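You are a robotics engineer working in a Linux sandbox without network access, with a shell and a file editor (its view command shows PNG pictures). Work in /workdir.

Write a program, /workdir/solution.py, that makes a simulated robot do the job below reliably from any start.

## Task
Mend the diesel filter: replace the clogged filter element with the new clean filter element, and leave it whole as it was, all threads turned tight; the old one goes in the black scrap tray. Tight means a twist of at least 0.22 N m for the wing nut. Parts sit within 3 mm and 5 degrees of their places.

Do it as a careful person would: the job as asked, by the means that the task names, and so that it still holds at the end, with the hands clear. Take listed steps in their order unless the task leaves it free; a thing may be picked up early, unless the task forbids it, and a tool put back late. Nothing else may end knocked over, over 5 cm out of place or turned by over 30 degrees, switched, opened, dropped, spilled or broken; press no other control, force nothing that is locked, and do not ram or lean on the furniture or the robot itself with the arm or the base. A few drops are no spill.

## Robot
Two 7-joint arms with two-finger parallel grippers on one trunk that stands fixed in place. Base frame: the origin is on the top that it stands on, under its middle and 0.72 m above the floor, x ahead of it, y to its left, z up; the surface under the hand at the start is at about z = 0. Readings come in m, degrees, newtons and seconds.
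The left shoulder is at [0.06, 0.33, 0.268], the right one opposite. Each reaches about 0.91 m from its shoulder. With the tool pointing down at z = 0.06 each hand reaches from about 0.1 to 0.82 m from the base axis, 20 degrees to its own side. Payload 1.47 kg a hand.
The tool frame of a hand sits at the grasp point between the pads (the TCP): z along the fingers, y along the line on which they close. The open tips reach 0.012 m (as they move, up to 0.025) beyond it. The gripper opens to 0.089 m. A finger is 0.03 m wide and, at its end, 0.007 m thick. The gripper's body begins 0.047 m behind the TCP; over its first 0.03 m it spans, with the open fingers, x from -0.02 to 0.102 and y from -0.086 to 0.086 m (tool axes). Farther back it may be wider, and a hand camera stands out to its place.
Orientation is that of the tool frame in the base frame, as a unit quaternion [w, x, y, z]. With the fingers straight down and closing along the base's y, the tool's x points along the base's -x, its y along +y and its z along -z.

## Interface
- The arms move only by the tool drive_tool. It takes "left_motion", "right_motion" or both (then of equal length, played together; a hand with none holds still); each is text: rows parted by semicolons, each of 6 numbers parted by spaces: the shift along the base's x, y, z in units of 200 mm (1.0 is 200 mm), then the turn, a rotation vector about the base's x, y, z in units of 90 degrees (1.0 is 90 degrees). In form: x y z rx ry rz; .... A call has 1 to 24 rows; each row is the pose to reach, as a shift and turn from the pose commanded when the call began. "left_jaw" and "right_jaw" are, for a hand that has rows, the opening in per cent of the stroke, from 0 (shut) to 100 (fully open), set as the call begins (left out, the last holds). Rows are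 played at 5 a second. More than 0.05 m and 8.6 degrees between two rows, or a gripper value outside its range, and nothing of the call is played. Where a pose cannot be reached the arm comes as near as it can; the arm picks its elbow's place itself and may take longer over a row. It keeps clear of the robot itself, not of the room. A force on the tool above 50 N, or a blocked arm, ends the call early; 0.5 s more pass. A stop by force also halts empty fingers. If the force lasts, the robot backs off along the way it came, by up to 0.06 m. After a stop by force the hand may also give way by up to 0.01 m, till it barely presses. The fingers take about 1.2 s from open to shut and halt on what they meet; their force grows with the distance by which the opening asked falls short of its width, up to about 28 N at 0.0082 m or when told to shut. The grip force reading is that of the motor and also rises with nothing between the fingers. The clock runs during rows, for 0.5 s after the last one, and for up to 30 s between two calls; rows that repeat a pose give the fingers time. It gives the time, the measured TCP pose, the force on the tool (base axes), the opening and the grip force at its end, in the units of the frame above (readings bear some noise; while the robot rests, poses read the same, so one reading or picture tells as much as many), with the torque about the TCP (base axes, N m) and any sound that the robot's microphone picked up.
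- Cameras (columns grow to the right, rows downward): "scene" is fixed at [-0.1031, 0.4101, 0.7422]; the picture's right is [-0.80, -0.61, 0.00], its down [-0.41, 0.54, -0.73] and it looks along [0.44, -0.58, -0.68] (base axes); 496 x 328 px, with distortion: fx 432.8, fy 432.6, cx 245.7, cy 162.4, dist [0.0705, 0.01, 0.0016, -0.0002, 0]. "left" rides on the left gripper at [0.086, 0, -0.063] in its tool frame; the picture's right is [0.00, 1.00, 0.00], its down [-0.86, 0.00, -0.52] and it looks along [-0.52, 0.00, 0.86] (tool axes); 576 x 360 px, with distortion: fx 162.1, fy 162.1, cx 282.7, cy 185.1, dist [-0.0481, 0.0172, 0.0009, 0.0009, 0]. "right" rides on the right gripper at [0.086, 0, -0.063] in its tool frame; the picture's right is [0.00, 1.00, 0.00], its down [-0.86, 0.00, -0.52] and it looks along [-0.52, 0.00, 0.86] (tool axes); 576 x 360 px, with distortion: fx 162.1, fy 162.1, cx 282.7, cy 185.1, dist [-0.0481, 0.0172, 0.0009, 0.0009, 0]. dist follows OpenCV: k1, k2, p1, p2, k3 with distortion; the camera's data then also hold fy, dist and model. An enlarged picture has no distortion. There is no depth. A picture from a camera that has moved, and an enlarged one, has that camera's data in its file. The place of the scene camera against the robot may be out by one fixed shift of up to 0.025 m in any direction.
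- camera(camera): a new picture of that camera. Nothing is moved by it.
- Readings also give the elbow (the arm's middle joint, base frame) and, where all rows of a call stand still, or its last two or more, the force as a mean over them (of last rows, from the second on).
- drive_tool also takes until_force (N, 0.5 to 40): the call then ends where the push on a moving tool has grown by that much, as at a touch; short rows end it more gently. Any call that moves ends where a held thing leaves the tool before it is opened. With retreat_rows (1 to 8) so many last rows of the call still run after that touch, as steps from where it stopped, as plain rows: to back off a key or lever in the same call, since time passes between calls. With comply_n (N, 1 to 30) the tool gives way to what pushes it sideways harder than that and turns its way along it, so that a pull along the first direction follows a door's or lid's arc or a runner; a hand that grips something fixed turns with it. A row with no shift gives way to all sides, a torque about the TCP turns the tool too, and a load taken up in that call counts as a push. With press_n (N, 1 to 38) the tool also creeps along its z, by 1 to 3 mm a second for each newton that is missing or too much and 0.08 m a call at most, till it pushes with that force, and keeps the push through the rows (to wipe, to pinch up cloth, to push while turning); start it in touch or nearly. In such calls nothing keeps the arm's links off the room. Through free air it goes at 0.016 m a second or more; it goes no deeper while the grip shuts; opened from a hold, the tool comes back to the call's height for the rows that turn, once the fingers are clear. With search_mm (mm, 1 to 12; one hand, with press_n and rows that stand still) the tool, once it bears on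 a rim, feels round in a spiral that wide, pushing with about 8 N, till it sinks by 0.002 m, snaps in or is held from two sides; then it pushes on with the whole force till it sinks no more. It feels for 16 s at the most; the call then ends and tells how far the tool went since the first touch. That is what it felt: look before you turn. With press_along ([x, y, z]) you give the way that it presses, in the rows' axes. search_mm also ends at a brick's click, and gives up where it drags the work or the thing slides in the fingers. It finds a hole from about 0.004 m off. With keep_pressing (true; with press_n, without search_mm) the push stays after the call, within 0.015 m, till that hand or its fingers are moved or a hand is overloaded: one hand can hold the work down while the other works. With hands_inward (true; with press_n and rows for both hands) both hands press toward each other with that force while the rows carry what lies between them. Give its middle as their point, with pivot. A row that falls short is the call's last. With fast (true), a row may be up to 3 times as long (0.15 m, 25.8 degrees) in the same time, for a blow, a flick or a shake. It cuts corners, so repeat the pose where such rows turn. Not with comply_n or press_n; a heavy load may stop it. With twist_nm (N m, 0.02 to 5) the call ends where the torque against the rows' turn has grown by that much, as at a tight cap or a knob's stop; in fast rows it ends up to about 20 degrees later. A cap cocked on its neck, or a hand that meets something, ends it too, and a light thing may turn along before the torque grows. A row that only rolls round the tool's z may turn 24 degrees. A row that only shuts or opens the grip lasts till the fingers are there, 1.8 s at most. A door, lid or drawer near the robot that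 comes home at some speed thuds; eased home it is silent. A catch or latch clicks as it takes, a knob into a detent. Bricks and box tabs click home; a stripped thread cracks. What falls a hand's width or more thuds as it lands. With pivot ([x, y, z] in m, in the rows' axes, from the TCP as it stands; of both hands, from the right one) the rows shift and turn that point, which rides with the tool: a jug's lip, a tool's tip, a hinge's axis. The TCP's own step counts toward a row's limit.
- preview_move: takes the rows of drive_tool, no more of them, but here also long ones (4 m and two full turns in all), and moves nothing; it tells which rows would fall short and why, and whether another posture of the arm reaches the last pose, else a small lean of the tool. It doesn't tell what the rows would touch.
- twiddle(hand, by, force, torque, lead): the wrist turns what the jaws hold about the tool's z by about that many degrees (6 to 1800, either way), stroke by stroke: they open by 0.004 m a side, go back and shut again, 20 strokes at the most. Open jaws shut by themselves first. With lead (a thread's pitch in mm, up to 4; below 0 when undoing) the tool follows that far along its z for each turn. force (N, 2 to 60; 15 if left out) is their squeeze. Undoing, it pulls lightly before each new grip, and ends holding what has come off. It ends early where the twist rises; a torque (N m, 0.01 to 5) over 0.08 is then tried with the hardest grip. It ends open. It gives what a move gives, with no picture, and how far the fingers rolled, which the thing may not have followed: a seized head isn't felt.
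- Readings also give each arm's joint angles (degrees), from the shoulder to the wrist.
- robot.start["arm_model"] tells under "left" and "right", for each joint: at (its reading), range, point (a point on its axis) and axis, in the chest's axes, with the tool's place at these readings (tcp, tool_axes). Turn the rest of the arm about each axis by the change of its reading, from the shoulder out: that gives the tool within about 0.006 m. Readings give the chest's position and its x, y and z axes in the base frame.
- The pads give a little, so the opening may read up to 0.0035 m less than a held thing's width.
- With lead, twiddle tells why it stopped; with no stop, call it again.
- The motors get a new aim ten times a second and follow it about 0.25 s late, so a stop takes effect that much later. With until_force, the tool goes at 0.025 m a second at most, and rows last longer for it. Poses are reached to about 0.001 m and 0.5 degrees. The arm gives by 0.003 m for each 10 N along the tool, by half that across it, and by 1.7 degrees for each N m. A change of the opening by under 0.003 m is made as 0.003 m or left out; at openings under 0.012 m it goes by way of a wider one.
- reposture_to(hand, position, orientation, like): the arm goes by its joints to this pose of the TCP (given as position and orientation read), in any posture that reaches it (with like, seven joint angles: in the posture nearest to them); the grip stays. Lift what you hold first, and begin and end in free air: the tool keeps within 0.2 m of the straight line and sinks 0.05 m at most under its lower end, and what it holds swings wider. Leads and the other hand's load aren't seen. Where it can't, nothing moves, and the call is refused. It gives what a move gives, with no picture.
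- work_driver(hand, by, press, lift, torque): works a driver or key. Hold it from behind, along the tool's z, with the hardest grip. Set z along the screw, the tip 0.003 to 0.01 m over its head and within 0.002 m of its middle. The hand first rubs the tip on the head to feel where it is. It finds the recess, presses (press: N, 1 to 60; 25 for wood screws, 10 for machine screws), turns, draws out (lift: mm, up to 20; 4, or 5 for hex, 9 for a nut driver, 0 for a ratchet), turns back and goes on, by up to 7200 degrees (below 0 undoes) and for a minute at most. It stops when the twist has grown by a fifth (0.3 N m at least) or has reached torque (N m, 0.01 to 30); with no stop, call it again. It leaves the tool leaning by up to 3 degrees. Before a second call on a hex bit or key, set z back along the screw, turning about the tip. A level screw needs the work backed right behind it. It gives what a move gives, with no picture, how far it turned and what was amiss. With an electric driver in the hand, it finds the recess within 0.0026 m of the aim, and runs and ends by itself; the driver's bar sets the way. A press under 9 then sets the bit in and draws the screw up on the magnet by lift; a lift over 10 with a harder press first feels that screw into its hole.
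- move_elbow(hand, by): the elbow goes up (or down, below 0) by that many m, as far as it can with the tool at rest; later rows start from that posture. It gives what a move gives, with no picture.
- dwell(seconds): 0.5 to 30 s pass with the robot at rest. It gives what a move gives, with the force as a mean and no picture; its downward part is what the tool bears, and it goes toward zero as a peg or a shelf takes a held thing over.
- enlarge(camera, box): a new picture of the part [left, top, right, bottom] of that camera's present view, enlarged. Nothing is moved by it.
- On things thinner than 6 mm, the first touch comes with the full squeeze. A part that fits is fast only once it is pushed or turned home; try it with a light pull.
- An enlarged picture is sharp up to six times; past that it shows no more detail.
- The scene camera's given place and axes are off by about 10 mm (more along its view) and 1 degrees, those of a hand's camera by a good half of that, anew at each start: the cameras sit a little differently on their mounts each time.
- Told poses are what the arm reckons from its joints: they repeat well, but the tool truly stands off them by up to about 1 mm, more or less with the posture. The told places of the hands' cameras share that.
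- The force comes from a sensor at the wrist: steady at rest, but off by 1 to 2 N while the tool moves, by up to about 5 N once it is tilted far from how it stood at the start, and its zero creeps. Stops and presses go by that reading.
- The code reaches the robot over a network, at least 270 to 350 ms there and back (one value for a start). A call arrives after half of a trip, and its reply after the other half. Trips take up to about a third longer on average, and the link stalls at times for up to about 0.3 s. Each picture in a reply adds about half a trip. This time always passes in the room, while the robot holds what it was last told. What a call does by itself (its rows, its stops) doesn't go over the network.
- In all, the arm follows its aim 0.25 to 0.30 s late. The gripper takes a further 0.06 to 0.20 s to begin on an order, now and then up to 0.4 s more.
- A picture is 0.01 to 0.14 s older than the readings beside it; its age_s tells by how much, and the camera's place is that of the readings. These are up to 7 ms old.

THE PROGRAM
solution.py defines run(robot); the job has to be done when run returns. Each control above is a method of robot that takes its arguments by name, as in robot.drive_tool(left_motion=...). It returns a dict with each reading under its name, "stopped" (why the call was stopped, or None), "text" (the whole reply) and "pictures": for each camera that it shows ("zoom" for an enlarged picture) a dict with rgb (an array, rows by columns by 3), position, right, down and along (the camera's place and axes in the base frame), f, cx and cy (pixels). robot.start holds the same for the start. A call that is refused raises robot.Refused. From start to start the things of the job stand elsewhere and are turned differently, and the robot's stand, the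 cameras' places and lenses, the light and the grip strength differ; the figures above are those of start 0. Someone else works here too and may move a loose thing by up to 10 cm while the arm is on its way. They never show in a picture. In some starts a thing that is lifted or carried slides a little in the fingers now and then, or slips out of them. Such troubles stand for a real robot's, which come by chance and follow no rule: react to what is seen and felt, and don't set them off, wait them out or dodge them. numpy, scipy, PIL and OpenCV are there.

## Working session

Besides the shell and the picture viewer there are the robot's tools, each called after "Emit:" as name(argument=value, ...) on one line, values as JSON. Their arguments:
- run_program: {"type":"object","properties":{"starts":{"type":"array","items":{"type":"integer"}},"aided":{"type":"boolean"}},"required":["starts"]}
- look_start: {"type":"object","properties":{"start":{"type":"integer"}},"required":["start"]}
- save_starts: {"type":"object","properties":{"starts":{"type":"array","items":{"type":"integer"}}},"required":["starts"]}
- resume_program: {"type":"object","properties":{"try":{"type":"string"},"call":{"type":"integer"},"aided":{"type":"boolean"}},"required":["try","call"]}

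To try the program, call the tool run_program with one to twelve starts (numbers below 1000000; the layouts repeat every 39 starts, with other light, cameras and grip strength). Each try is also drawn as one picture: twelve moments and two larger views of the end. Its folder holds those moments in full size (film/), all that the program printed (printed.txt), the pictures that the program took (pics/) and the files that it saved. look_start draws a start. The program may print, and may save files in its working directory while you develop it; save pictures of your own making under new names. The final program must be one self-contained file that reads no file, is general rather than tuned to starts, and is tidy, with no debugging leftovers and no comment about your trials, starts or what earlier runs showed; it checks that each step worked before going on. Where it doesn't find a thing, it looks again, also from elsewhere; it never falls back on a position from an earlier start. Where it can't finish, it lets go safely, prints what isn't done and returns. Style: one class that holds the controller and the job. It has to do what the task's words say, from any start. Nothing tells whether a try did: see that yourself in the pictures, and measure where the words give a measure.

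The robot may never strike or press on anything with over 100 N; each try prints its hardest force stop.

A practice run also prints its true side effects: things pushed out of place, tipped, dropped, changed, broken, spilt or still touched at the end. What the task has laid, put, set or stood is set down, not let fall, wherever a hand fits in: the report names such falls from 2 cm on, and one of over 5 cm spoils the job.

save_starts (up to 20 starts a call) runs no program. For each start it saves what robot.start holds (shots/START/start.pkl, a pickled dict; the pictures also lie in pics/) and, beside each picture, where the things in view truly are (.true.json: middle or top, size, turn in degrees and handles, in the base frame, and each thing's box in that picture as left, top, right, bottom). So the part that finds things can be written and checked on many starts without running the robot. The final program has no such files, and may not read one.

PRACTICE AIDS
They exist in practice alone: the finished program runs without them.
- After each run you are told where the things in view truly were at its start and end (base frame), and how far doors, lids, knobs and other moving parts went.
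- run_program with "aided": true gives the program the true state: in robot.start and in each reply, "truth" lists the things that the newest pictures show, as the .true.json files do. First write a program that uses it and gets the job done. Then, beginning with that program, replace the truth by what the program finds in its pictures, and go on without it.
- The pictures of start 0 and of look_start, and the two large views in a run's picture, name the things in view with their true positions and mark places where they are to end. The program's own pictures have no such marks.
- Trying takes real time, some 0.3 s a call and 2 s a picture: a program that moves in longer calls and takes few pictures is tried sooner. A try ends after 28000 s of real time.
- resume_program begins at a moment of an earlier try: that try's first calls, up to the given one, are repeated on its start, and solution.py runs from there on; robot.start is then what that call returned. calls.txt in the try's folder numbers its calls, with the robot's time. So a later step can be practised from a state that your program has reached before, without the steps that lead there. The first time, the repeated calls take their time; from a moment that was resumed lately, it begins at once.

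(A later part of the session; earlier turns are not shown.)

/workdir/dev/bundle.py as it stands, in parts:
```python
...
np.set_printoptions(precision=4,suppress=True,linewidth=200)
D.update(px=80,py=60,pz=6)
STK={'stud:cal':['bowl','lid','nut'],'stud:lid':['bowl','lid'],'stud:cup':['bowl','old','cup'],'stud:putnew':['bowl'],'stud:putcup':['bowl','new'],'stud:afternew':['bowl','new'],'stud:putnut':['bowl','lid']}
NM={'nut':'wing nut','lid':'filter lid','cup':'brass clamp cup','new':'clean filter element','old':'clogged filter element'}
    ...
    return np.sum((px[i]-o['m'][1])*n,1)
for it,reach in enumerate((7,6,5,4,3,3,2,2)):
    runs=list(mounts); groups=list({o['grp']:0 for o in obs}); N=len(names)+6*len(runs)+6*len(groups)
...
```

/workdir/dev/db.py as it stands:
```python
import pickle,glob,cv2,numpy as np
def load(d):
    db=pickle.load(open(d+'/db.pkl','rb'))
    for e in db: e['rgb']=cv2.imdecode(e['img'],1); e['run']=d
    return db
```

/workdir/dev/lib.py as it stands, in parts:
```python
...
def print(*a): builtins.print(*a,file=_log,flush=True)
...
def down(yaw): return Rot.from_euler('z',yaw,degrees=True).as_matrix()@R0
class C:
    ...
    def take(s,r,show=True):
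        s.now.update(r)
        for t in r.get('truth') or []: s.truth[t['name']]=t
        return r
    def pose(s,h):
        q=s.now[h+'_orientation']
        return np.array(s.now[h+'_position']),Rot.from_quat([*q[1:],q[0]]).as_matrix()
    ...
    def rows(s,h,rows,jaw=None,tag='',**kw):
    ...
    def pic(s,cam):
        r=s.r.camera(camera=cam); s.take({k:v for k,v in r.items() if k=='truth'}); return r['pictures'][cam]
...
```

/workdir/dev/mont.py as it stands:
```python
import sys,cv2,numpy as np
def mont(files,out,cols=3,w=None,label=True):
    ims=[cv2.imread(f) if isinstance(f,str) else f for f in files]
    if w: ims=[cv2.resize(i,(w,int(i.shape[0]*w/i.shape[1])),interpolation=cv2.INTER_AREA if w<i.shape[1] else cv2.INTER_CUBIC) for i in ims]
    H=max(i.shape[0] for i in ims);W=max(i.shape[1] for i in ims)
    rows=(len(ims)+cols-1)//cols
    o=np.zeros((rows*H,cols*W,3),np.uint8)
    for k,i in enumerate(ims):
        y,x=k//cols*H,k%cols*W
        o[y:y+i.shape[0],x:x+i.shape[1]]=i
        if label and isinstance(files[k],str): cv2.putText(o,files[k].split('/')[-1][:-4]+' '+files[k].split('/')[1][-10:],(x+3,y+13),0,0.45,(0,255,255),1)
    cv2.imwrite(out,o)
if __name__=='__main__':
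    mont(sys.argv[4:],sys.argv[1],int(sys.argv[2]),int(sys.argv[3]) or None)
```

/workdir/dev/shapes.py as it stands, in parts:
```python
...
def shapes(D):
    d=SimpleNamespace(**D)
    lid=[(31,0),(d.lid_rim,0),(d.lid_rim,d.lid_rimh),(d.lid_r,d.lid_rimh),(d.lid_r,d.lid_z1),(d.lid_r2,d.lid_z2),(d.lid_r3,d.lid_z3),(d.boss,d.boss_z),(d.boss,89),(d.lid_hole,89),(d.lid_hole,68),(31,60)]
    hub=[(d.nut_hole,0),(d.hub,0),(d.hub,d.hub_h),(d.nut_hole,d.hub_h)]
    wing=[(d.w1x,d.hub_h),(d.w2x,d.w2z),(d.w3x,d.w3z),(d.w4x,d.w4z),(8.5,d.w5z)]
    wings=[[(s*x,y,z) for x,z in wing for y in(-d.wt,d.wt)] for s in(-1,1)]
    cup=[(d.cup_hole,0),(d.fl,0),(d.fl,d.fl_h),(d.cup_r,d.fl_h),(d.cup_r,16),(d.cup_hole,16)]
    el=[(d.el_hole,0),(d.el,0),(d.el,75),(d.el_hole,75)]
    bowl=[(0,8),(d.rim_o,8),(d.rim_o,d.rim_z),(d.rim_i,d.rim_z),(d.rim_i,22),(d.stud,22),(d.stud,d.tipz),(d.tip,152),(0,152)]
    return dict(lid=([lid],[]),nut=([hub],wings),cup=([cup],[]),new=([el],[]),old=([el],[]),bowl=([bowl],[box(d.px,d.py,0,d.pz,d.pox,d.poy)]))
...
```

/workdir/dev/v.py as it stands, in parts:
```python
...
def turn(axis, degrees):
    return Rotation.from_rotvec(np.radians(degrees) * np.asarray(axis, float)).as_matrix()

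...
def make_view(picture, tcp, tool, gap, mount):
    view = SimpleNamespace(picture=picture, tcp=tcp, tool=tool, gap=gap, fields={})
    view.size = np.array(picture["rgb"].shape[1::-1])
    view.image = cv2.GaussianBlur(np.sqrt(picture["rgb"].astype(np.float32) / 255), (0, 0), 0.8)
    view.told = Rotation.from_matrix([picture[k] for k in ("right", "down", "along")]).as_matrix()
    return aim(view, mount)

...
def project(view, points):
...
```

View /workdir/dev/m.png

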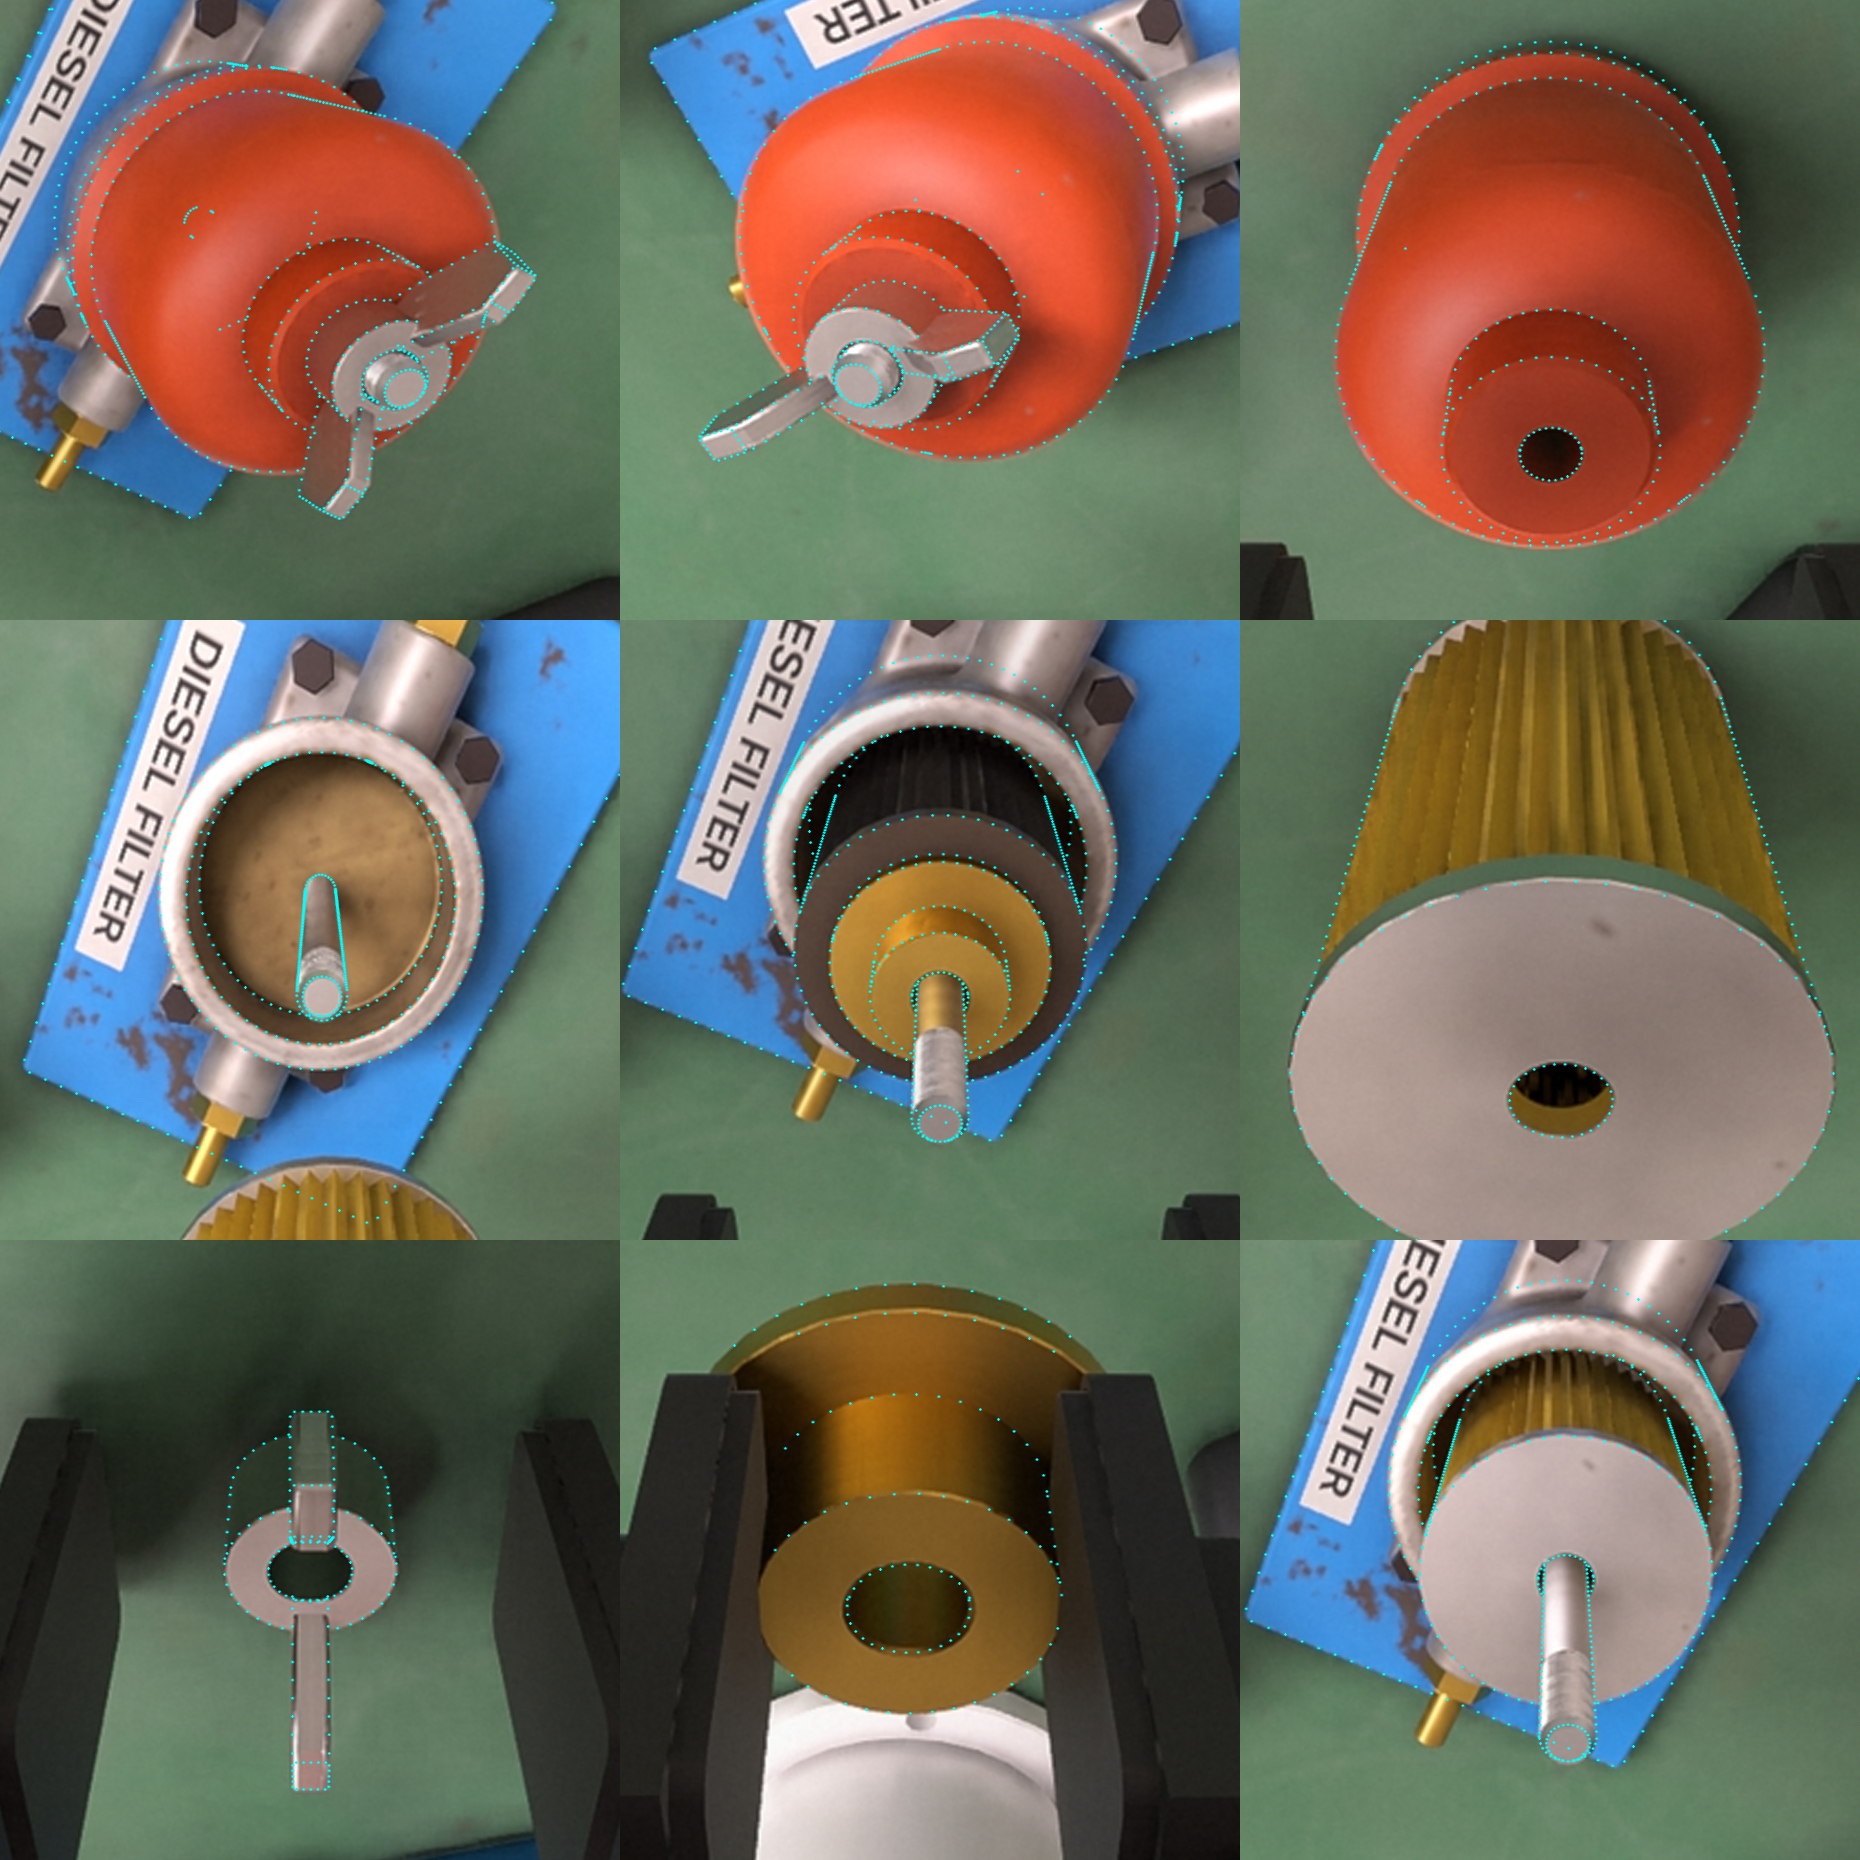

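```bash
cd /workdir && python3 - <<'E'
import re
s=open('dev/shapes.py').read()
a=s.index('D=dict('); b=s.index('def box')
s=s[:a]+'''D={'lid_rim': 38.5, 'lid_rimh': 10.5,'lid_rimb':8, 'lid_r': 34.45, 'lid_z1': 61, 'lid_r2': 33, 'lid_z2': 67, 'lid_r3': 28, 'lid_z3': 72, 'boss': 15.0, 'boss_z': 74, 'lid_hole': 4.4, 'hub': 8.97, 'hub_h': 11.88, 'nut_hole': 4.37, 'wt': 1.89, 'w1x': 4.5, 'w2x': 15.67, 'w2z': 23.13, 'w3x': 21.01, 'w3z': 22.55, 'w4x': 22.67, 'w4z': 14.44, 'w5z': 0.12, 'fl': 19.89, 'fl_h': 4.12, 'cup_r': 11.94, 'cup_hole': 4.9, 'el': 26.8,'pl':26, 'el_hole': 5.12, 'capz': 72, 'rim_o': 38.45, 'rim_i': 32.01, 'rim_z': 53.57, 'stud': 3.99, 'tip': 3.0, 'tipz': 150.8, 'px': 85, 'py': 60, 'pz': 7.02, 'pox': 0.0, 'poy': 0.0}
'''+s[b:]
s=s.replace("lid=[(31,0),(d.lid_rim,0),","lid=[(d.lid_hole,0),(31,0),(31,d.lid_rimb),(d.lid_rim,d.lid_rimb),").replace(",(d.lid_hole,68),(31,60)]","]")
s=s.replace("el=[(d.el_hole,0),(d.el,0),(d.el,75),","el=[(d.el_hole,0),(d.el,0),(d.el,3),(d.pl,3),(d.pl,d.capz),(d.el,d.capz),(d.el,75),")
s=s.replace("bowl=[(0,8),(d.rim_o,8),","bowl=[(0,8),(8,8),(32,20),")
s=s.replace("(32,20),(d.rim_o,d.rim_z)","(33,20),(d.rim_o,d.rim_z-2),(d.rim_o,d.rim_z)")
open('dev/shapes.py','w').write(s)
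s=open('dev/bundle.py').read()
s=s.replace("D.update(px=80,py=60,pz=6)\n","").replace("(7,6,5,4,3,3,2,2)","(4,3,3,2,2)")
open('dev/bundle.py','w').write(s)
E
(OMP_NUM_THREADS=1 python3 dev/bundle.py > dev/bundle.out 2>&1 &)
cat dev/lib.py | head -70; python3 - <<'E'
import pickle,numpy as np
np.set_printoptions(precision=4,suppress=True,linewidth=200)
from scipy.spatial.transform import Rotation as Rot
for s in (0,1,9):
  st=pickle.load(open(f'/workdir/shots/{s}/start.pkl','rb'))
  for h in('right','left'):
    m=st['arm_model'][h]
    # bring to zero
    R=np.eye(3); t=np.zeros(3); pts=[];ax=[]
    for p,a,q in zip(m['point'],m['axis'],m['at']):
        p=np.array(p);a=np.array(a)/np.linalg.norm(a); pts.append(R@p+t); ax.append(R@a)
        Q=Rot.from_rotvec(-np.radians(q)*a).as_matrix(); t=t+R@(p-Q@p); R=R@Q
    print(s,h,m['at'],m['range'] if s==0 else ''); 
    if s==0: print(np.c_[pts,ax])
    print(R@m['tcp']+t,(R@np.array(m['tool_axes']).T).round(2).tolist())
E
```

```text
import time, pickle
import numpy as np, cv2
from scipy.spatial.transform import Rotation as Rot
np.set_printoptions(precision=4, suppress=True, linewidth=200)
import builtins
_log=open('log.txt','w')
def print(*a): builtins.print(*a,file=_log,flush=True)
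R0=np.diag([-1.,1,-1])
def down(yaw): return Rot.from_euler('z',yaw,degrees=True).as_matrix()@R0
class C:
    def __init__(s,robot):
        s.r=robot; s.now=dict(robot.start); s.truth={}
        s.take(robot.start,False)
        s.cmd={h:s.pose(h) for h in ('left','right')}
    def take(s,r,show=True):
        s.now.update(r)
        for t in r.get('truth') or []: s.truth[t['name']]=t
        return r
    def pose(s,h):
        q=s.now[h+'_orientation']
        return np.array(s.now[h+'_position']),Rot.from_quat([*q[1:],q[0]]).as_matrix()
    def yaw(s,h):
        R=s.pose(h)[1]; return np.degrees(np.arctan2(-R[1,0],-R[0,0]))
    def show(s,h,tag=''):
        n=s.now
        print(f"{tag:6s} t={n['clock']:.0f} p={np.round(np.array(n[h+'_position'])*1000,1).tolist()} y={s.yaw(h):.1f} F={n[h+'_contact_force']} Tz={n[h+'_torque'][2]} gap={n[h+'_finger_gap']} g={n[h+'_grip_force']:.0f}".replace(', ',' '), (n['stopped'] or '')[:150], *[ (k,v) for k,v in s.last.items() if not k.startswith(('left','right','chest')) and k not in('text','pictures','truth','clock','stopped')])
    def rows(s,h,rows,jaw=None,tag='',**kw):
        txt='; '.join(' '.join('%.5f'%v for v in np.r_[np.array(r[:3])/0.2,np.array(r[3:])/90]) for r in rows)
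        a={h+'_motion':txt}
        if jaw is not None: a[h+'_jaw']=jaw
        r=s.take(s.r.drive_tool(**a,**kw)); s.last=r
        p,R=s.cmd[h]
        if r['stopped'] or 'press_n' in kw or 'comply_n' in kw: s.cmd[h]=s.pose(h)
        else: s.cmd[h]=(p+rows[-1][:3],Rot.from_rotvec(rows[-1][3:],degrees=True).as_matrix()@R)
        if tag is not None: s.show(h,tag)
        return r
    def go(s,h,pos=None,R=None,jaw=None,step=0.04,hold=1,tag=None,**kw):
        while True:
            p,Rc=s.cmd[h]
            d=np.zeros(3) if pos is None else np.array(pos)-p
            w=np.zeros(3) if R is None else Rot.from_matrix(R@Rc.T).as_rotvec(degrees=True)
            n=max(1,int(np.ceil(max(np.linalg.norm(d)/step,np.linalg.norm(w)/8))))
            rows=[np.r_[d,w]*(i+1)/n for i in range(n)]+[np.r_[d,w]]*hold
            r=s.rows(h,rows[:24],jaw,tag=tag,**kw)
            if r['stopped'] or len(rows)<=24: return r
    def roll(s,h,ang,dz=0,step=22,jaw=None,tag='roll',**kw):
        n=int(np.ceil(abs(ang)/step))
        return s.rows(h,[np.r_[0,0,dz,0,0,ang]*(i+1)/n for i in range(n)],jaw,tag=tag,**kw)
    def jaw(s,h,j,n=2,tag='jaw'): return s.rows(h,[np.zeros(6)]*n,j,tag=tag)
    def pic(s,cam):
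        r=s.r.camera(camera=cam); s.take({k:v for k,v in r.items() if k=='truth'}); return r['pictures'][cam]
    def zoom(s,cam,box):
        r=s.r.enlarge(camera=cam,box=[int(b) for b in box]); s.take({k:v for k,v in r.items() if k=='truth'}); return r['pictures']['zoom']
    def zoom_at(s,h,P,k=4):
        p,R=s.pose(h); c=p+R@[0.086,0,-0.063]
        v=R.T@(np.array(P)-c); z=v@[-0.517,0,0.856]
        u=282.7+162.1*v[1]/z; w=185+162.1*(v@[-0.856,0,-0.517])/z
        W,H=576/k,360/k
        l=np.clip(u-W/2,0,576-W); t=np.clip(w-H/2,0,360-H)
        return s.zoom(h,[l,t,l+W,t+H])
    def tr(s,*names):
        for n,t in s.truth.items():
            if not names or any(k in n for k in names): print('   TRUE',n,t.get('centre'),t['yaw'],t.get('tilt'),t.get('foot_top_z'))
0 right [61.74, -24.23, -22.43, 110.66, -9.04, 91.9, -139.22] [[-175.0, 175.0], [-116.0, 118.0], [-175.0, 175.0], [-3.0, 181.0], [-175.0, 175.0], [-95.0, 178.0], [-175.0, 175.0]]
[[ 0.06   -0.33    0.      0.      0.      1.    ]
 [ 0.06   -0.33    0.     -0.0001  1.      0.    ]
 [ 0.06   -0.33    0.293  -0.      0.      1.    ]
 [ 0.1125 -0.33    0.293  -0.0001  1.      0.    ]
 [ 0.035  -0.33    0.6354 -0.0001 -0.0001  1.    ]
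 [ 0.035  -0.33    0.6354 -0.0002  1.      0.0001]
 [-0.041  -0.3301  0.7324 -0.     -0.      1.    ]]
[-0.041  -0.3301  0.8822] [[-1.0, 0.0, -0.0], [-0.0, -1.0, -0.0], [-0.0, -0.0, 1.0]]
0 left [75.49, -31.37, -31.45, 112.44, -15.82, 94.87, -133.43] [[-175.0, 175.0], [-116.0, 118.0], [-175.0, 175.0], [-3.0, 181.0], [-175.0, 175.0], [-95.0, 178.0], [-175.0, 175.0]]
[[ 0.06    0.33    0.      0.      0.     -1.    ]
 [ 0.06    0.33    0.      0.      1.      0.    ]
 [ 0.06    0.33    0.293   0.     -0.     -1.    ]
 [ 0.1125  0.33    0.293  -0.      1.      0.    ]
 [ 0.0349  0.33    0.6355 -0.      0.     -1.    ]
 [ 0.0349  0.33    0.6355  0.0001  1.      0.    ]
 [-0.0411  0.33    0.7325  0.      0.     -1.    ]]
[-0.0412  0.3299  0.8822] [[-1.0, -0.0, -0.0], [0.0, -1.0, -0.0], [-0.0, -0.0, 1.0]]
1 right [-53.15, -23.99, 15.58, 122.27, 6.36, 80.99, 140.14] 
[-0.041  -0.33    0.8824] [[-1.0, -0.0, 0.0], [0.0, -1.0, -0.0], [0.0, -0.0, 1.0]]
1 left [55.02, 0.22, 2.06, 87.22, 0.0, 92.61, -122.89] 
[-0.0411  0.33    0.8823] [[-1.0, 0.0, -0.0], [-0.0, -1.0, -0.0], [-0.0, 0.0, 1.0]]
9 right [107.26, -33.75, -81.63, 90.84, -33.46, 93.87, -155.28] 
[-0.0409 -0.3299  0.8824] [[-1.0, 0.0, 0.0], [-0.0, -1.0, 0.0], [0.0, 0.0, 1.0]]
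9 left [59.98, -21.84, -20.78, 108.33, -7.59, 92.14, -139.71] 
[-0.0409  0.3298  0.8823] [[-1.0, -0.0, 0.0], [0.0, -1.0, -0.0], [0.0, -0.0, 1.0]]
```

```bash
cd /workdir && cat dev/bundle.out; cat > dev/e1.py <<'E'
SH={'right':np.array([0.06,-0.33]),'left':np.array([0.06,0.33])}
def canon(h,r,phi,z,w):
    x,y=r-0.076,z+0.2468-0.268; d=np.hypot(x,y); L1,L2=0.29767,0.35106
    e=np.degrees(np.arctan2(x,y)-np.arccos((L1*L1+d*d-L2*L2)/(2*L1*d)))
    f=np.degrees(np.arctan2(x-L1*np.sin(np.radians(e)),y-L1*np.cos(np.radians(e))))
    j2=e-10.16; j4=f+12.75-j2; s=1 if h=='right' else -1
    return [s*phi,j2,0,j4,0,180-j2-j4,s*w]
def run(robot):
    c=C(robot); c.last={}
    def rp(h,r,phi,z,w):
        P=np.r_[SH[h]+r*np.array([np.cos(np.radians(phi)),np.sin(np.radians(phi))]),z]; q=Rot.from_matrix(down(phi-180-w)).as_quat(); J=canon(h,r,phi,z,w); t0=c.now['clock']; t1=time.time()
        try:
            x=c.take(robot.reposture_to(hand=h,position=P.tolist(),orientation=[q[3],*q[:3]],like=[float(v) for v in J]))
            p,R=c.pose(h); c.cmd[h]=(p,R)
            print(h,r,phi,z,w,'dt %.1f real %.1f'%(x['clock']-t0,time.time()-t1),'err',np.round((p-P)*1000,1),np.round(Rot.from_matrix(R@down(phi-180-w).T).as_rotvec(degrees=True),2),'dj',np.round(np.array(x[h+'_joint angles'])-J,1),x['stopped'],[k for k in x if not k.startswith(('left','right','chest'))][:9])
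            return x
        except robot.Refused as e: print(h,r,phi,z,w,'REFUSED',e)
    x=rp('left',0.16,-30,0.62,0); print(x['text'])
    rp('left',0.12,-30,0.62,0); rp('left',0.10,-30,0.66,0); rp('left',0.12,100,0.62,0); c.pic('scene')
    rp('right',0.33,45,0.42,0); rp('right',0.5,60,0.42,60); rp('right',0.5,60,0.26,0); rp('right',0.5,62,0.26,0); rp('right',0.3,20,0.26,-150); rp('right',0.3,20,0.26,150); rp('right',0.3,0,0.26,0)
    for k in range(2):
        c.rows('right',[np.zeros(6)]*2,tag='still')
    rp('right',0.66,79,0.22,0);rp('right',0.676,79.2,0.2,90); rp('right',0.676,79.2,0.12,90); c.pic('scene'); rp('right',0.676,79.2,0.2,0); rp('right',0.676,79.2,0.12,0); rp('right',0.66,79,0.22,0)
    rp('right',0.45,88,0.26,0); rp('right',0.45,92,0.26,0); rp('right',0.45,98,0.26,0); rp('right',0.45,105,0.26,0); c.pic('scene')
    rp('right',0.33,45,0.42,0); rp('right',0.12,-20,0.62,0); rp('left',0.2,-30,0.5,0); rp('left',0.52,-75,0.26,0); rp('left',0.52,-86.7,0.26,0); rp('left',0.52,-86.7,0.12,0); c.pic('scene'); rp('left',0.52,-86.7,0.12,90); rp('left',0.52,-86.7,0.12,-90)
E
cat dev/lib.py dev/e1.py > solution.py
```

```text
(no output)
```

Emit:
run_program(starts=[14])

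```text
start 14: the program ran to its end; ended at 57 s after 35 calls; force stops 0; side effects: none; picture: runs/014_start14/film.png
truly, at the start (base frame, m): filter bowl middle [0.277, 0.112, 0.076], turned -146.0 degrees; clean filter element middle [0.187, 0.334, 0.038], turned -49.0 degrees; filter lid middle [0.277, 0.112, 0.091], turned -146.0 degrees; wing nut middle [0.277, 0.112, 0.147], turned -146.0 degrees; scrap top [0.124, -0.154, 0.004], turned -71.0 degrees; leaflet middle [0.551, -0.018, 0.133], turned -77.0 degrees
truly, at the end (base frame, m): filter bowl middle [0.277, 0.112, 0.076], turned -146.0 degrees; clean filter element middle [0.187, 0.334, 0.038], turned -49.0 degrees; filter lid middle [0.277, 0.112, 0.091], turned -146.0 degrees; wing nut middle [0.277, 0.112, 0.147], turned -146.0 degrees; scrap top [0.124, -0.154, 0.004], turned -71.0 degrees; black scrap tray middle [0.124, -0.154, 0.02], turned -71.0 degrees; leaflet middle [0.551, -0.018, 0.133], turned -77.0 degrees
```

```bash
cd /workdir && d=$(ls -d runs/* | tail -1); cut -c1-230 $d/log.txt; ls $d $d/pics; cat dev/bundle.out
```

```text
left 0.16 -30 0.62 0 dt 3.8 real 2.1 err [-0.2  0.3 -0.7] [ 0.16 -0.28  0.2 ] dj [-1.4 -0.2  0.7  0.3  0.1 -0.2 -0.6] None ['stopped', 'text', 'clock', 'pictures']
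clock: 3.8
left_position: [0.1984, 0.2503, 0.6193]
left_orientation: [-0.002, 0.966, -0.257, 0.002]
left_contact_force: [-0.1, 0.0, -0.1]
left_torque: [0.0, -0.03, 0.0]
left_finger_gap: 0.0888
left_grip_force: 0.1
left_joint angles: [28.6, -25.5, 0.7, 65.8, 0.1, 139.6, -0.6]
left_elbow: [-0.0099, 0.3667, 0.555]
right_position: [0.4626, 0.0173, 0.3284]
right_orientation: [-0.001, 0.001, 1.0, 0.0]
right_contact_force: [0.1, 0.0, 0.0]
right_torque: [0.0, 0.01, 0.0]
right_finger_gap: 0.0888
right_grip_force: 0.0
right_joint angles: [32.4, 10.9, 9.6, 87.3, -1.7, 82.1, -137.9]
right_elbow: [0.145, -0.266, 0.5459]
chest position: [0.0001, 0.0, 0.2681]
chest axes: [[1.0, 0.0, 0.0], [0.0, 1.0, 0.0], [0.0, 0.0, 1.0]]
left 0.12 -30 0.62 0 dt 1.1 real 0.6 err [ 0.3 -0.1 -0.3] [ 0.08 -0.14 -0.02] dj [-1.5 -0.2  0.4  0.2  0.2 -0.2 -1. ] None ['stopped', 'text', 'clock', 'pictures']
left 0.1 -30 0.66 0 dt 1.6 real 0.9 err [-0.2 -0.2  0. ] [-0.06 -0.22 -0.27] dj [-1.7 -0.2  0.5  0.2  0.4 -0.2 -1. ] None ['stopped', 'text', 'clock', 'pictures']
left 0.12 100 0.62 0 dt 3.6 real 2.5 err [-0.2  0.1 -0.5] [-0.01  0.16 -0.02] dj [ 4.2 -0.2 -1.1  0.2 -1.  -0.2  2.5] None ['stopped', 'text', 'clock', 'pictures']
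right 0.33 45 0.42 0 dt 4.3 real 2.2 err [ 0.1 -0.  -0.1] [-0.19  0.17  0.03] dj [-0.3  0.2  0.2 -0.2  0.1  0.3 -0.2] None ['stopped', 'text', 'clock', 'pictures']
right 0.5 60 0.42 60 dt 2.2 real 1.3 err [0.1 0.5 0. ] [-0.34 -0.23 -0.  ] dj [-5.5  0.2  6.5 -0.3 -1.3  0.3  0.8] None ['stopped', 'text', 'clock', 'pictures']
right 0.5 60 0.26 0 dt 2.2 real 1.4 err [-0.1 -0.5  0.4] [-0.07  0.35  0.26] dj [-9.6  0.1  9.9 -0.1 -0.7  0.3  0.2] None ['stopped', 'text', 'clock', 'pictures']
right 0.5 62 0.26 0 dt 1.3 real 0.8 err [0.6 0.  0. ] [-0.02  0.26 -0.15] dj [ 2.3  0.2 -2.5 -0.3  0.4  0.3 -0.2] None ['stopped', 'text', 'clock', 'pictures']
right 0.3 20 0.26 -150 dt 4.0 real 2.2 err [-0.3  0.1 -0.4] [ 0.   0.  -0.1] dj [ 0.5 -0.1 -0.4  0.  -0.3 -0.1  0.4] None ['stopped', 'text', 'clock', 'pictures']
right 0.3 20 0.26 150 dt 6.9 real 3.7 err [-0.6  0.2 -0.4] [0.1  0.05 0.05] dj [-1.6 -0.2  1.3  0.1  0.9 -0.1 -1. ] None ['stopped', 'text', 'clock', 'pictures']
right 0.3 0 0.26 0 dt 4.0 real 2.2 err [-0.1  0.2  0. ] [ 0.23  0.11 -0.11] dj [ 0.2  0.  -0.3 -0.1  0.   0.   0.1] None ['stopped', 'text', 'clock', 'pictures']
still  t=36 p=[359.9 -329.8 260.0] y=179.8 F=[0.1 0.2 -0.2] Tz=0.0 gap=0.0888 g=0 
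still  t=38 p=[359.9 -329.8 260.0] y=179.8 F=[0.1 0.1 -0.1] Tz=-0.01 gap=0.0888 g=0 
right 0.66 79 0.22 0 REFUSED it found no way there; nothing moved
right 0.676 79.2 0.2 90 REFUSED it found no way there; nothing moved
right 0.676 79.2 0.12 90 REFUSED it found no way there; nothing moved
right 0.676 79.2 0.2 0 REFUSED it found no way there; nothing moved
right 0.676 79.2 0.12 0 REFUSED it found no way there; nothing moved
right 0.66 79 0.22 0 REFUSED it found no way there; nothing moved
right 0.45 88 0.26 0 REFUSED it found no way there; nothing moved
right 0.45 92 0.26 0 REFUSED it found no way there; nothing moved
right 0.45 98 0.26 0 dt 6.3 real 1.6 err [-1.  -0.  -0.2] [ 0.09 -0.08 -0.13] dj [-6.  -0.1  6.   0.2  0.5 -0.2 -0.2] None ['stopped', 'text', 'clock', 'pictures']
right 0.45 105 0.26 0 REFUSED it found no way there; nothing moved
right 0.33 45 0.42 0 dt 2.8 real 1.0 err [-0.  -0.2  0.3] [0.11 0.04 0.03] dj [ 0.1 -0.2 -0.1  0.1  0.  -0.1  0. ] None ['stopped', 'text', 'clock', 'pictures']
right 0.12 -20 0.62 0 dt 2.3 real 1.2 err [-0.3  0.2  0.2] [-0.06 -0.34 -0.15] dj [ 0.8 -0.3 -0.3  0.1  0.  -0.3  0.6] None ['stopped', 'text', 'clock', 'pictures']
left 0.2 -30 0.5 0 dt 3.5 real 1.8 err [-0.6 -0.4 -0.7] [ 0.14  0.08 -0.13] dj [-1.2 -0.1  0.6  0.1  0.3  0.  -0.7] None ['stopped', 'text', 'clock', 'pictures']
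left 0.52 -75 0.26 0 dt 2.8 real 1.5 err [0.9 0.3 0.5] [-0.32 -0.04 -0.05] dj [-4.6 -0.2  4.8  0.3 -0.8 -0.3  0.4] None ['stopped', 'text', 'clock', 'pictures']
left 0.52 -86.7 0.26 0 REFUSED it found no way there; nothing moved
left 0.52 -86.7 0.12 0 REFUSED it found no way there; nothing moved
left 0.52 -86.7 0.12 90 REFUSED it found no way there; nothing moved
left 0.52 -86.7 0.12 -90 REFUSED it found no way there; nothing moved
runs/014_start14:
calls.txt
film
film.png
log.txt
pics
printed.txt
solution.py

runs/014_start14/pics:
000_left.json
000_left.png
000_right.json
000_right.png
000_scene.json
000_scene.png
006_scene.json
006_scene.png
023_scene.json
023_scene.png
032_scene.json
032_scene.png
040_scene.json
040_scene.png
013_start1 [ 0.0009  0.0043 -0.0002 -0.0078  0.0007 -0.0132] [ 0.3319 -0.2498  0.    ] [0.332, -0.25, 0.076] [0.61 0.63 0.64 0.65 0.61 0.65]
013_start3 [-0.0009  0.0057  0.0029  0.0018  0.0066 -0.0019] [ 0.1955 -0.0301  0.    ] [0.196, -0.031, 0.076] [0.66 0.62 0.68 0.67 0.66 0.64]
013_start4 [ 0.0033  0.0024 -0.0035  0.0058 -0.0151 -0.0086] [0.1624 0.0134 0.    ] [0.162, 0.014, 0.076] [0.68 0.66 0.63 0.64 0.64 0.61]
013_start5 [-0.0026 -0.0013  0.0009 -0.0038  0.0029 -0.0048] [ 0.1965 -0.1396  0.    ] [0.196, -0.139, 0.076] [0.6  0.63 0.62 0.62 0.6  0.58]
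013_start7 [-0.001  -0.0007 -0.012  -0.0062 -0.0102 -0.0086] [ 0.2347 -0.1669  0.    ] [0.236, -0.167, 0.076] [0.64 0.6  0.68 0.63 0.63 0.61]
0 0.6771289027907362
1 0.664814683410586
2 0.6692760394148792
3 0.6709850668567656
4 0.6717020637142909
{'lid_rim': 39.09, 'lid_rimh': 10.5, 'lid_rimb': 8.64, 'lid_r': 34.54, 'lid_z1': 57.93, 'lid_r2': 34.07, 'lid_z2': 65.03, 'lid_r3': 29.14, 'lid_z3': 71.98, 'boss': 15.33, 'boss_z': 73.67, 'lid_hole': 4.37, 'hub': 8.98, 'hub_h': 11.85, 'nut_hole': 4.38, 'wt': 1.92, 'w1x': 4.17, 'w2x': 15.45, 'w2z': 23.07, 'w3x': 21.02, 'w3z': 22.54, 'w4x': 22.69, 'w4z': 14.42, 'w5z': 0.18, 'fl': 19.91, 'fl_h': 4.08, 'cup_r': 11.96, 'cup_hole': 4.91, 'el': 26.9, 'pl': 26.54, 'el_hole': 5.09, 'capz': 70.68, 'rim_o': 38.61, 'rim_i': 32.06, 'rim_z': 53.43, 'stud': 3.99, 'tip': 2.99, 'tipz': 150.6, 'px': 84.94, 'py': 59.94, 'pz': 6.94, 'pox': 0.0, 'poy': 0.0}
{'013_start1': array([ 0.001 ,  0.0043, -0.0004, -0.0081,  0.0013, -0.0131]), '013_start3': array([-0.0008,  0.0059,  0.0027,  0.0007,  0.0071, -0.002 ]), '013_start4': array([ 0.0033,  0.0025, -0.0038,  0.0045, -0.0149, -0.009 ]), '013_start5': array([-0.0024, -0.0013,  0.0008, -0.0043,  0.0041, -0.0056]), '013_start7': array([-0.001 , -0.0008, -0.0122, -0.0062, -0.0099, -0.0085])}
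[(0, 'stud:cal'), (1, 'stud:cal'), (2, 'stud:cal'), (3, 'stud:cal'), (4, 'stud:cal'), (5, 'stud:cal'), (6, 'table:nut'), (7, 'stud:lid'), (8, 'table:lid'), (9, 'stud:cup'), (10, 'table:cup'), (11, 'table:new'), (12, 'between:new'), (13, 'stud:putnew'), (14, 'put:new'), (15, 'stud:afternew'), (16, 'table:cup'), (17, 'between:cup'), (18, 'stud:putcup'), (19, 'put:cup'), (20, 'table:lid'), (21, 'between:lid'), (22, 'put:lid'), (23, 'table:nut'), (24, 'between:nut'), (25, 'stud:putnut'), (26, 'put:nut')]
```

```bash
cd /workdir && python3 - <<'E'
import sys; sys.path.insert(0,'dev')
from shapes import *
from db import load
from mont import mont
import pickle
ims=[]
def grid_draw(v,sc):
    im=cv2.resize(v.picture['rgb'][...,::-1].copy(),None,fx=sc,fy=sc,interpolation=cv2.INTER_CUBIC)
    for z in np.arange(0,1.01,0.1):
        for x in np.arange(-0.3,0.11,0.05):
            u=(project(v,np.array([x,0,z]))+.5)*sc
            if abs(u).max()<4000: cv2.circle(im,tuple(u.astype(int)),2,(0,0,255) if abs(x)<1e-6 else (255,255,0),-1)
    return im
for s in (9,0,4,13):
    st=pickle.load(open(f'shots/{s}/start.pkl','rb'))
    v=make_view(st['pictures']['scene'],np.zeros(3),np.eye(3),0,np.zeros(6)); ims.append(grid_draw(v,1.8)); print(v.eye)
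for f in ('023','040'): ims.append(cv2.resize(cv2.imread(f'runs/014_start14/pics/{f}_scene.png'),None,fx=1.8,fy=1.8))
mont(ims,'dev/m.png',2)
E
```

```text
[-1.1405  1.0407  1.4983]
[-0.1031  0.4101  0.7422]
[-0.2309 -0.425   0.7979]
[ 0.2828 -0.4094  0.931 ]
```

View /workdir/dev/m.png

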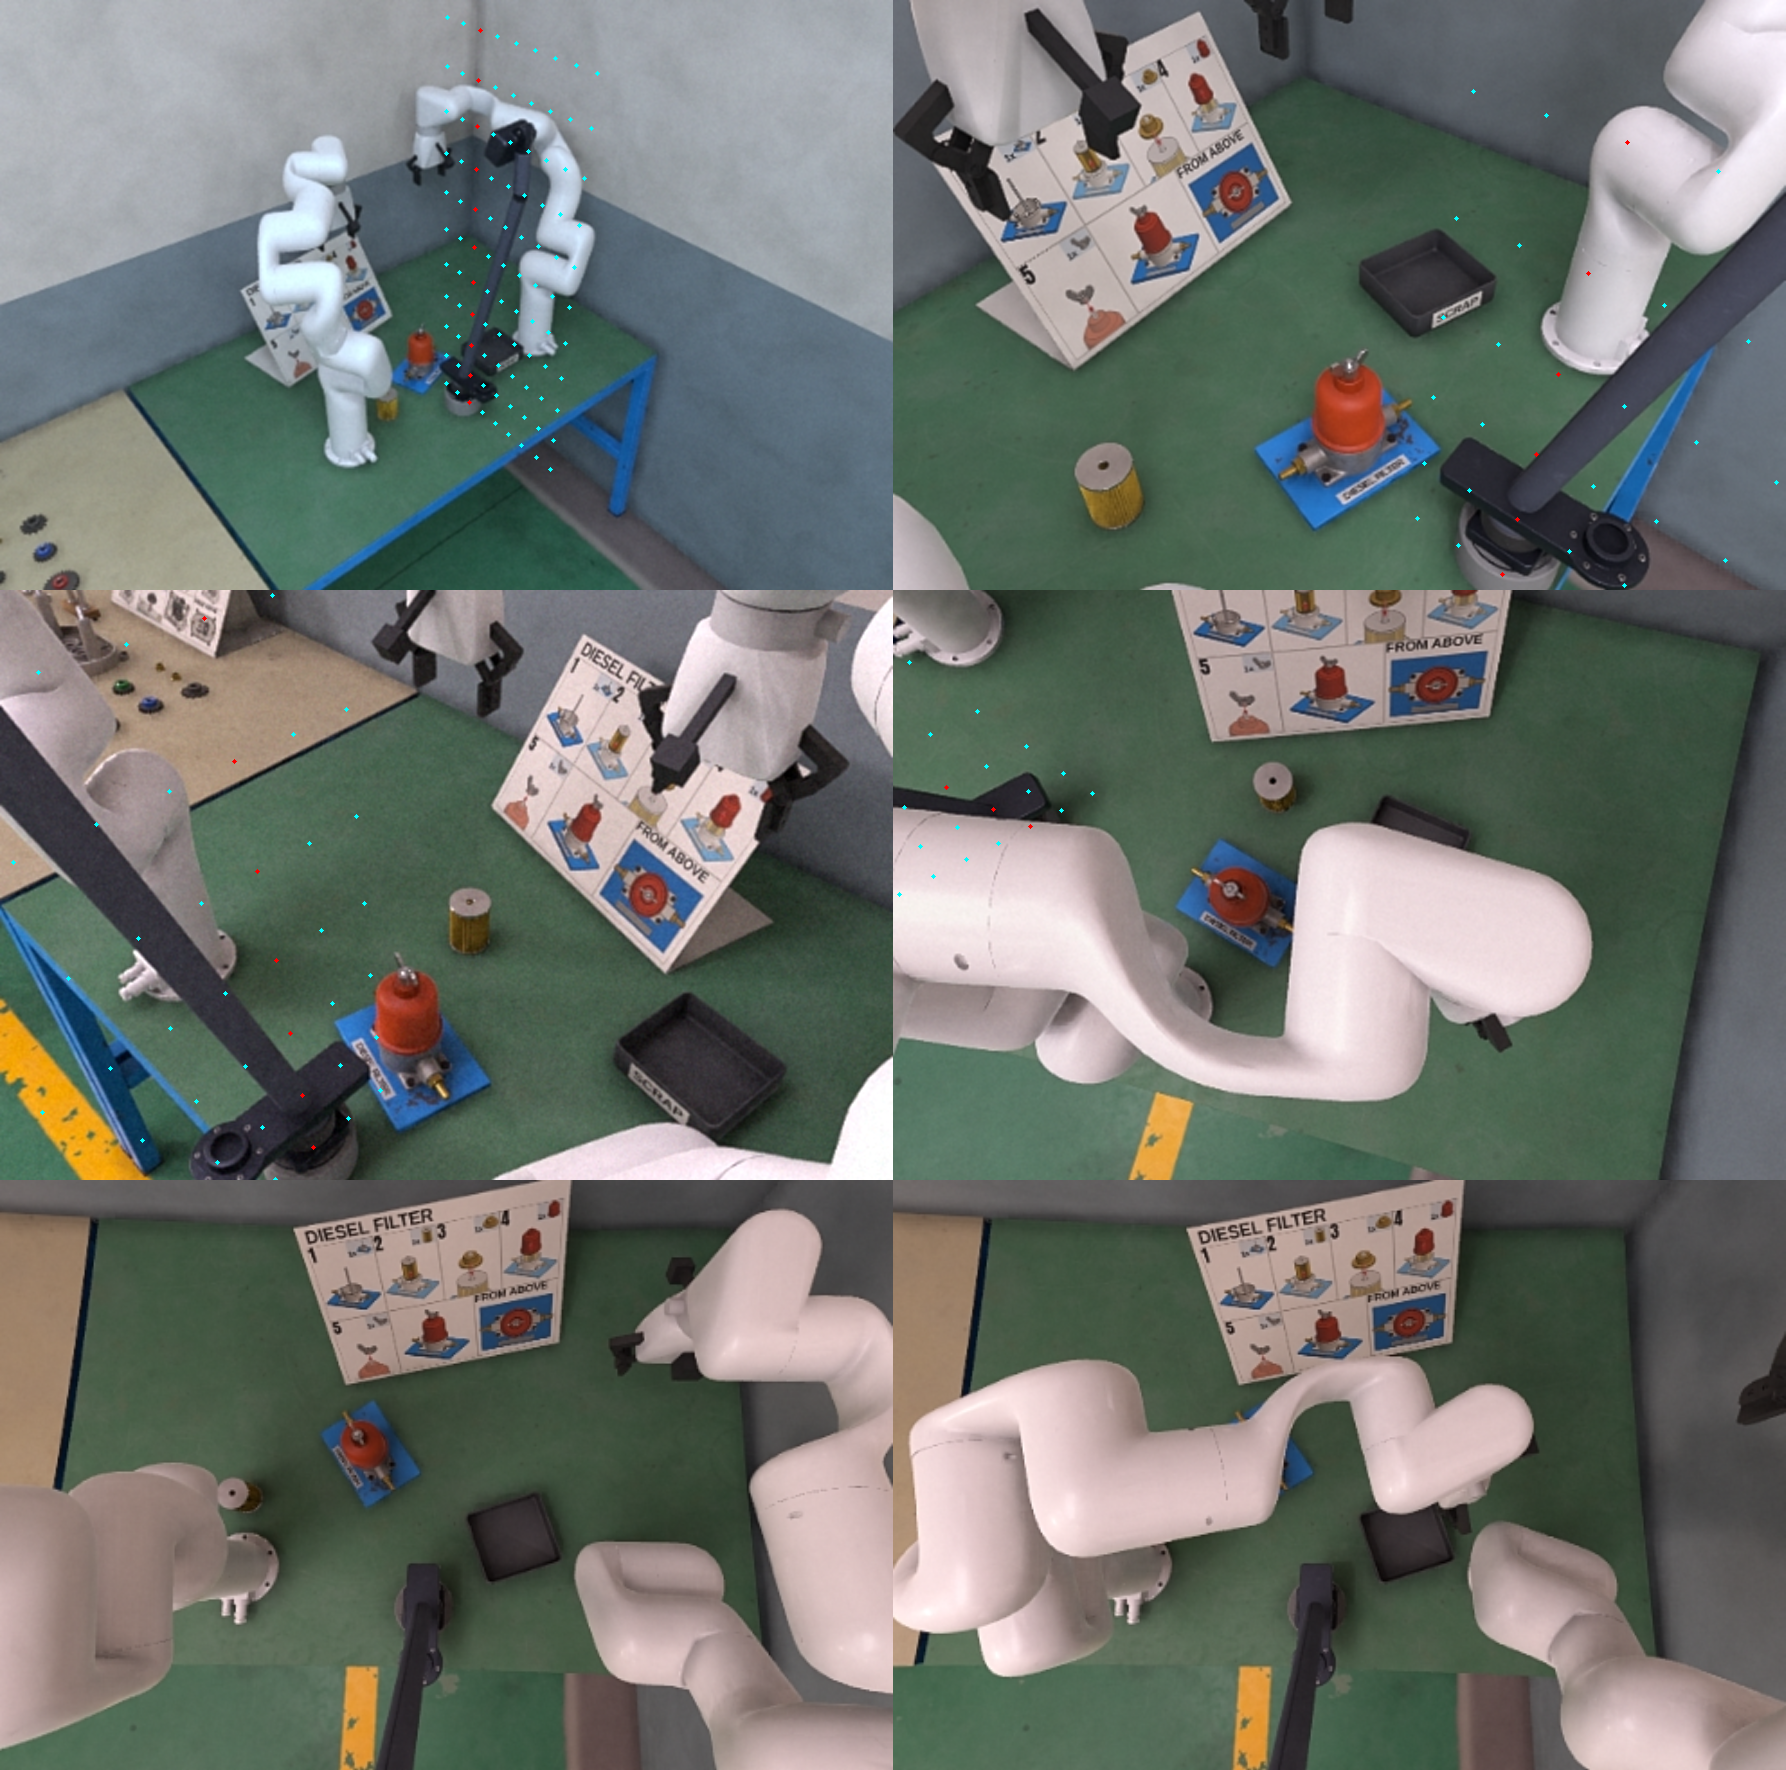

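```bash
cd /workdir && cat > dev/t2.py <<'E'
import sys; sys.path.insert(0,'dev')
from shapes import *
from mont import mont
import pickle
PTS=np.array([(0,0,0),(0,0,0),(0,0,.293),(.0525,0,.293),(-.025,0,.6354),(-.025,0,.6354),(-.101,0,.7324)])
AX=np.array([(0,0,1),(0,1,0),(0,0,1),(0,1,0),(0,0,1),(0,1,0),(0,0,1.)])
# link, x, y(outer side negative), z, r
B=np.array([(0,0,0,-.22,.06),(0,0,0,-.15,.05),(0,0,0,-.08,.05),(1,0,0,0,.058),(2,0,-.085,0,.052),(2,0,-.06,.07,.05),(2,0,0,.13,.05),(2,0,0,.2,.048),(3,.0525,0,.293,.052),(4,.0525,-.075,.293,.048),(4,.01,-.05,.35,.048),(4,-.025,0,.4,.046),(5,-.025,0,.48,.043),(5,-.025,-.06,.56,.036),(5,-.025,-.075,.6354,.04),(6,-.025,0,.6354,.042),(6,-.101,0,.63,.045),(7,-.101,0,.71,.045),(7,-.101,0,.79,.055)])
def balls(h,q):
    R=np.eye(3);t=np.zeros(3);out=[]; fr=[(R,t)]
    for p,a,v in zip(PTS,AX,q):
        Q=turn(a,v); t=t+R@(p-Q@p); R=R@Q; fr.append((R,t))
    c=np.array([fr[int(b[0])][0]@b[1:4]+fr[int(b[0])][1] for b in B])+[0.06,-0.33,0.268]
    return c*[1,1 if h=='right' else -1,1]
ims=[]
for s in (9,13,2,5,1,11):
    st=pickle.load(open(f'shots/{s}/start.pkl','rb')); sc=1.8
    v=make_view(st['pictures']['scene'],np.zeros(3),np.eye(3),0,np.zeros(6)); im=cv2.resize(v.picture['rgb'][...,::-1].copy(),None,fx=sc,fy=sc)
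    for h in('left','right'):
        for c,b in zip(balls(h,st[h+'_joint angles']),B):
            d=(c-v.eye)@v.axes[2]
            if d>0.1: cv2.circle(im,tuple(((project(v,c)+.5)*sc).astype(int)),int(b[4]*v.picture['f']/d*sc),(0,0,255) if h=='right' else (255,0,0),1)
    ims.append(im)
mont(ims,'dev/m.png',2)
E
python3 dev/t2.py
```

```text
(no output)
```

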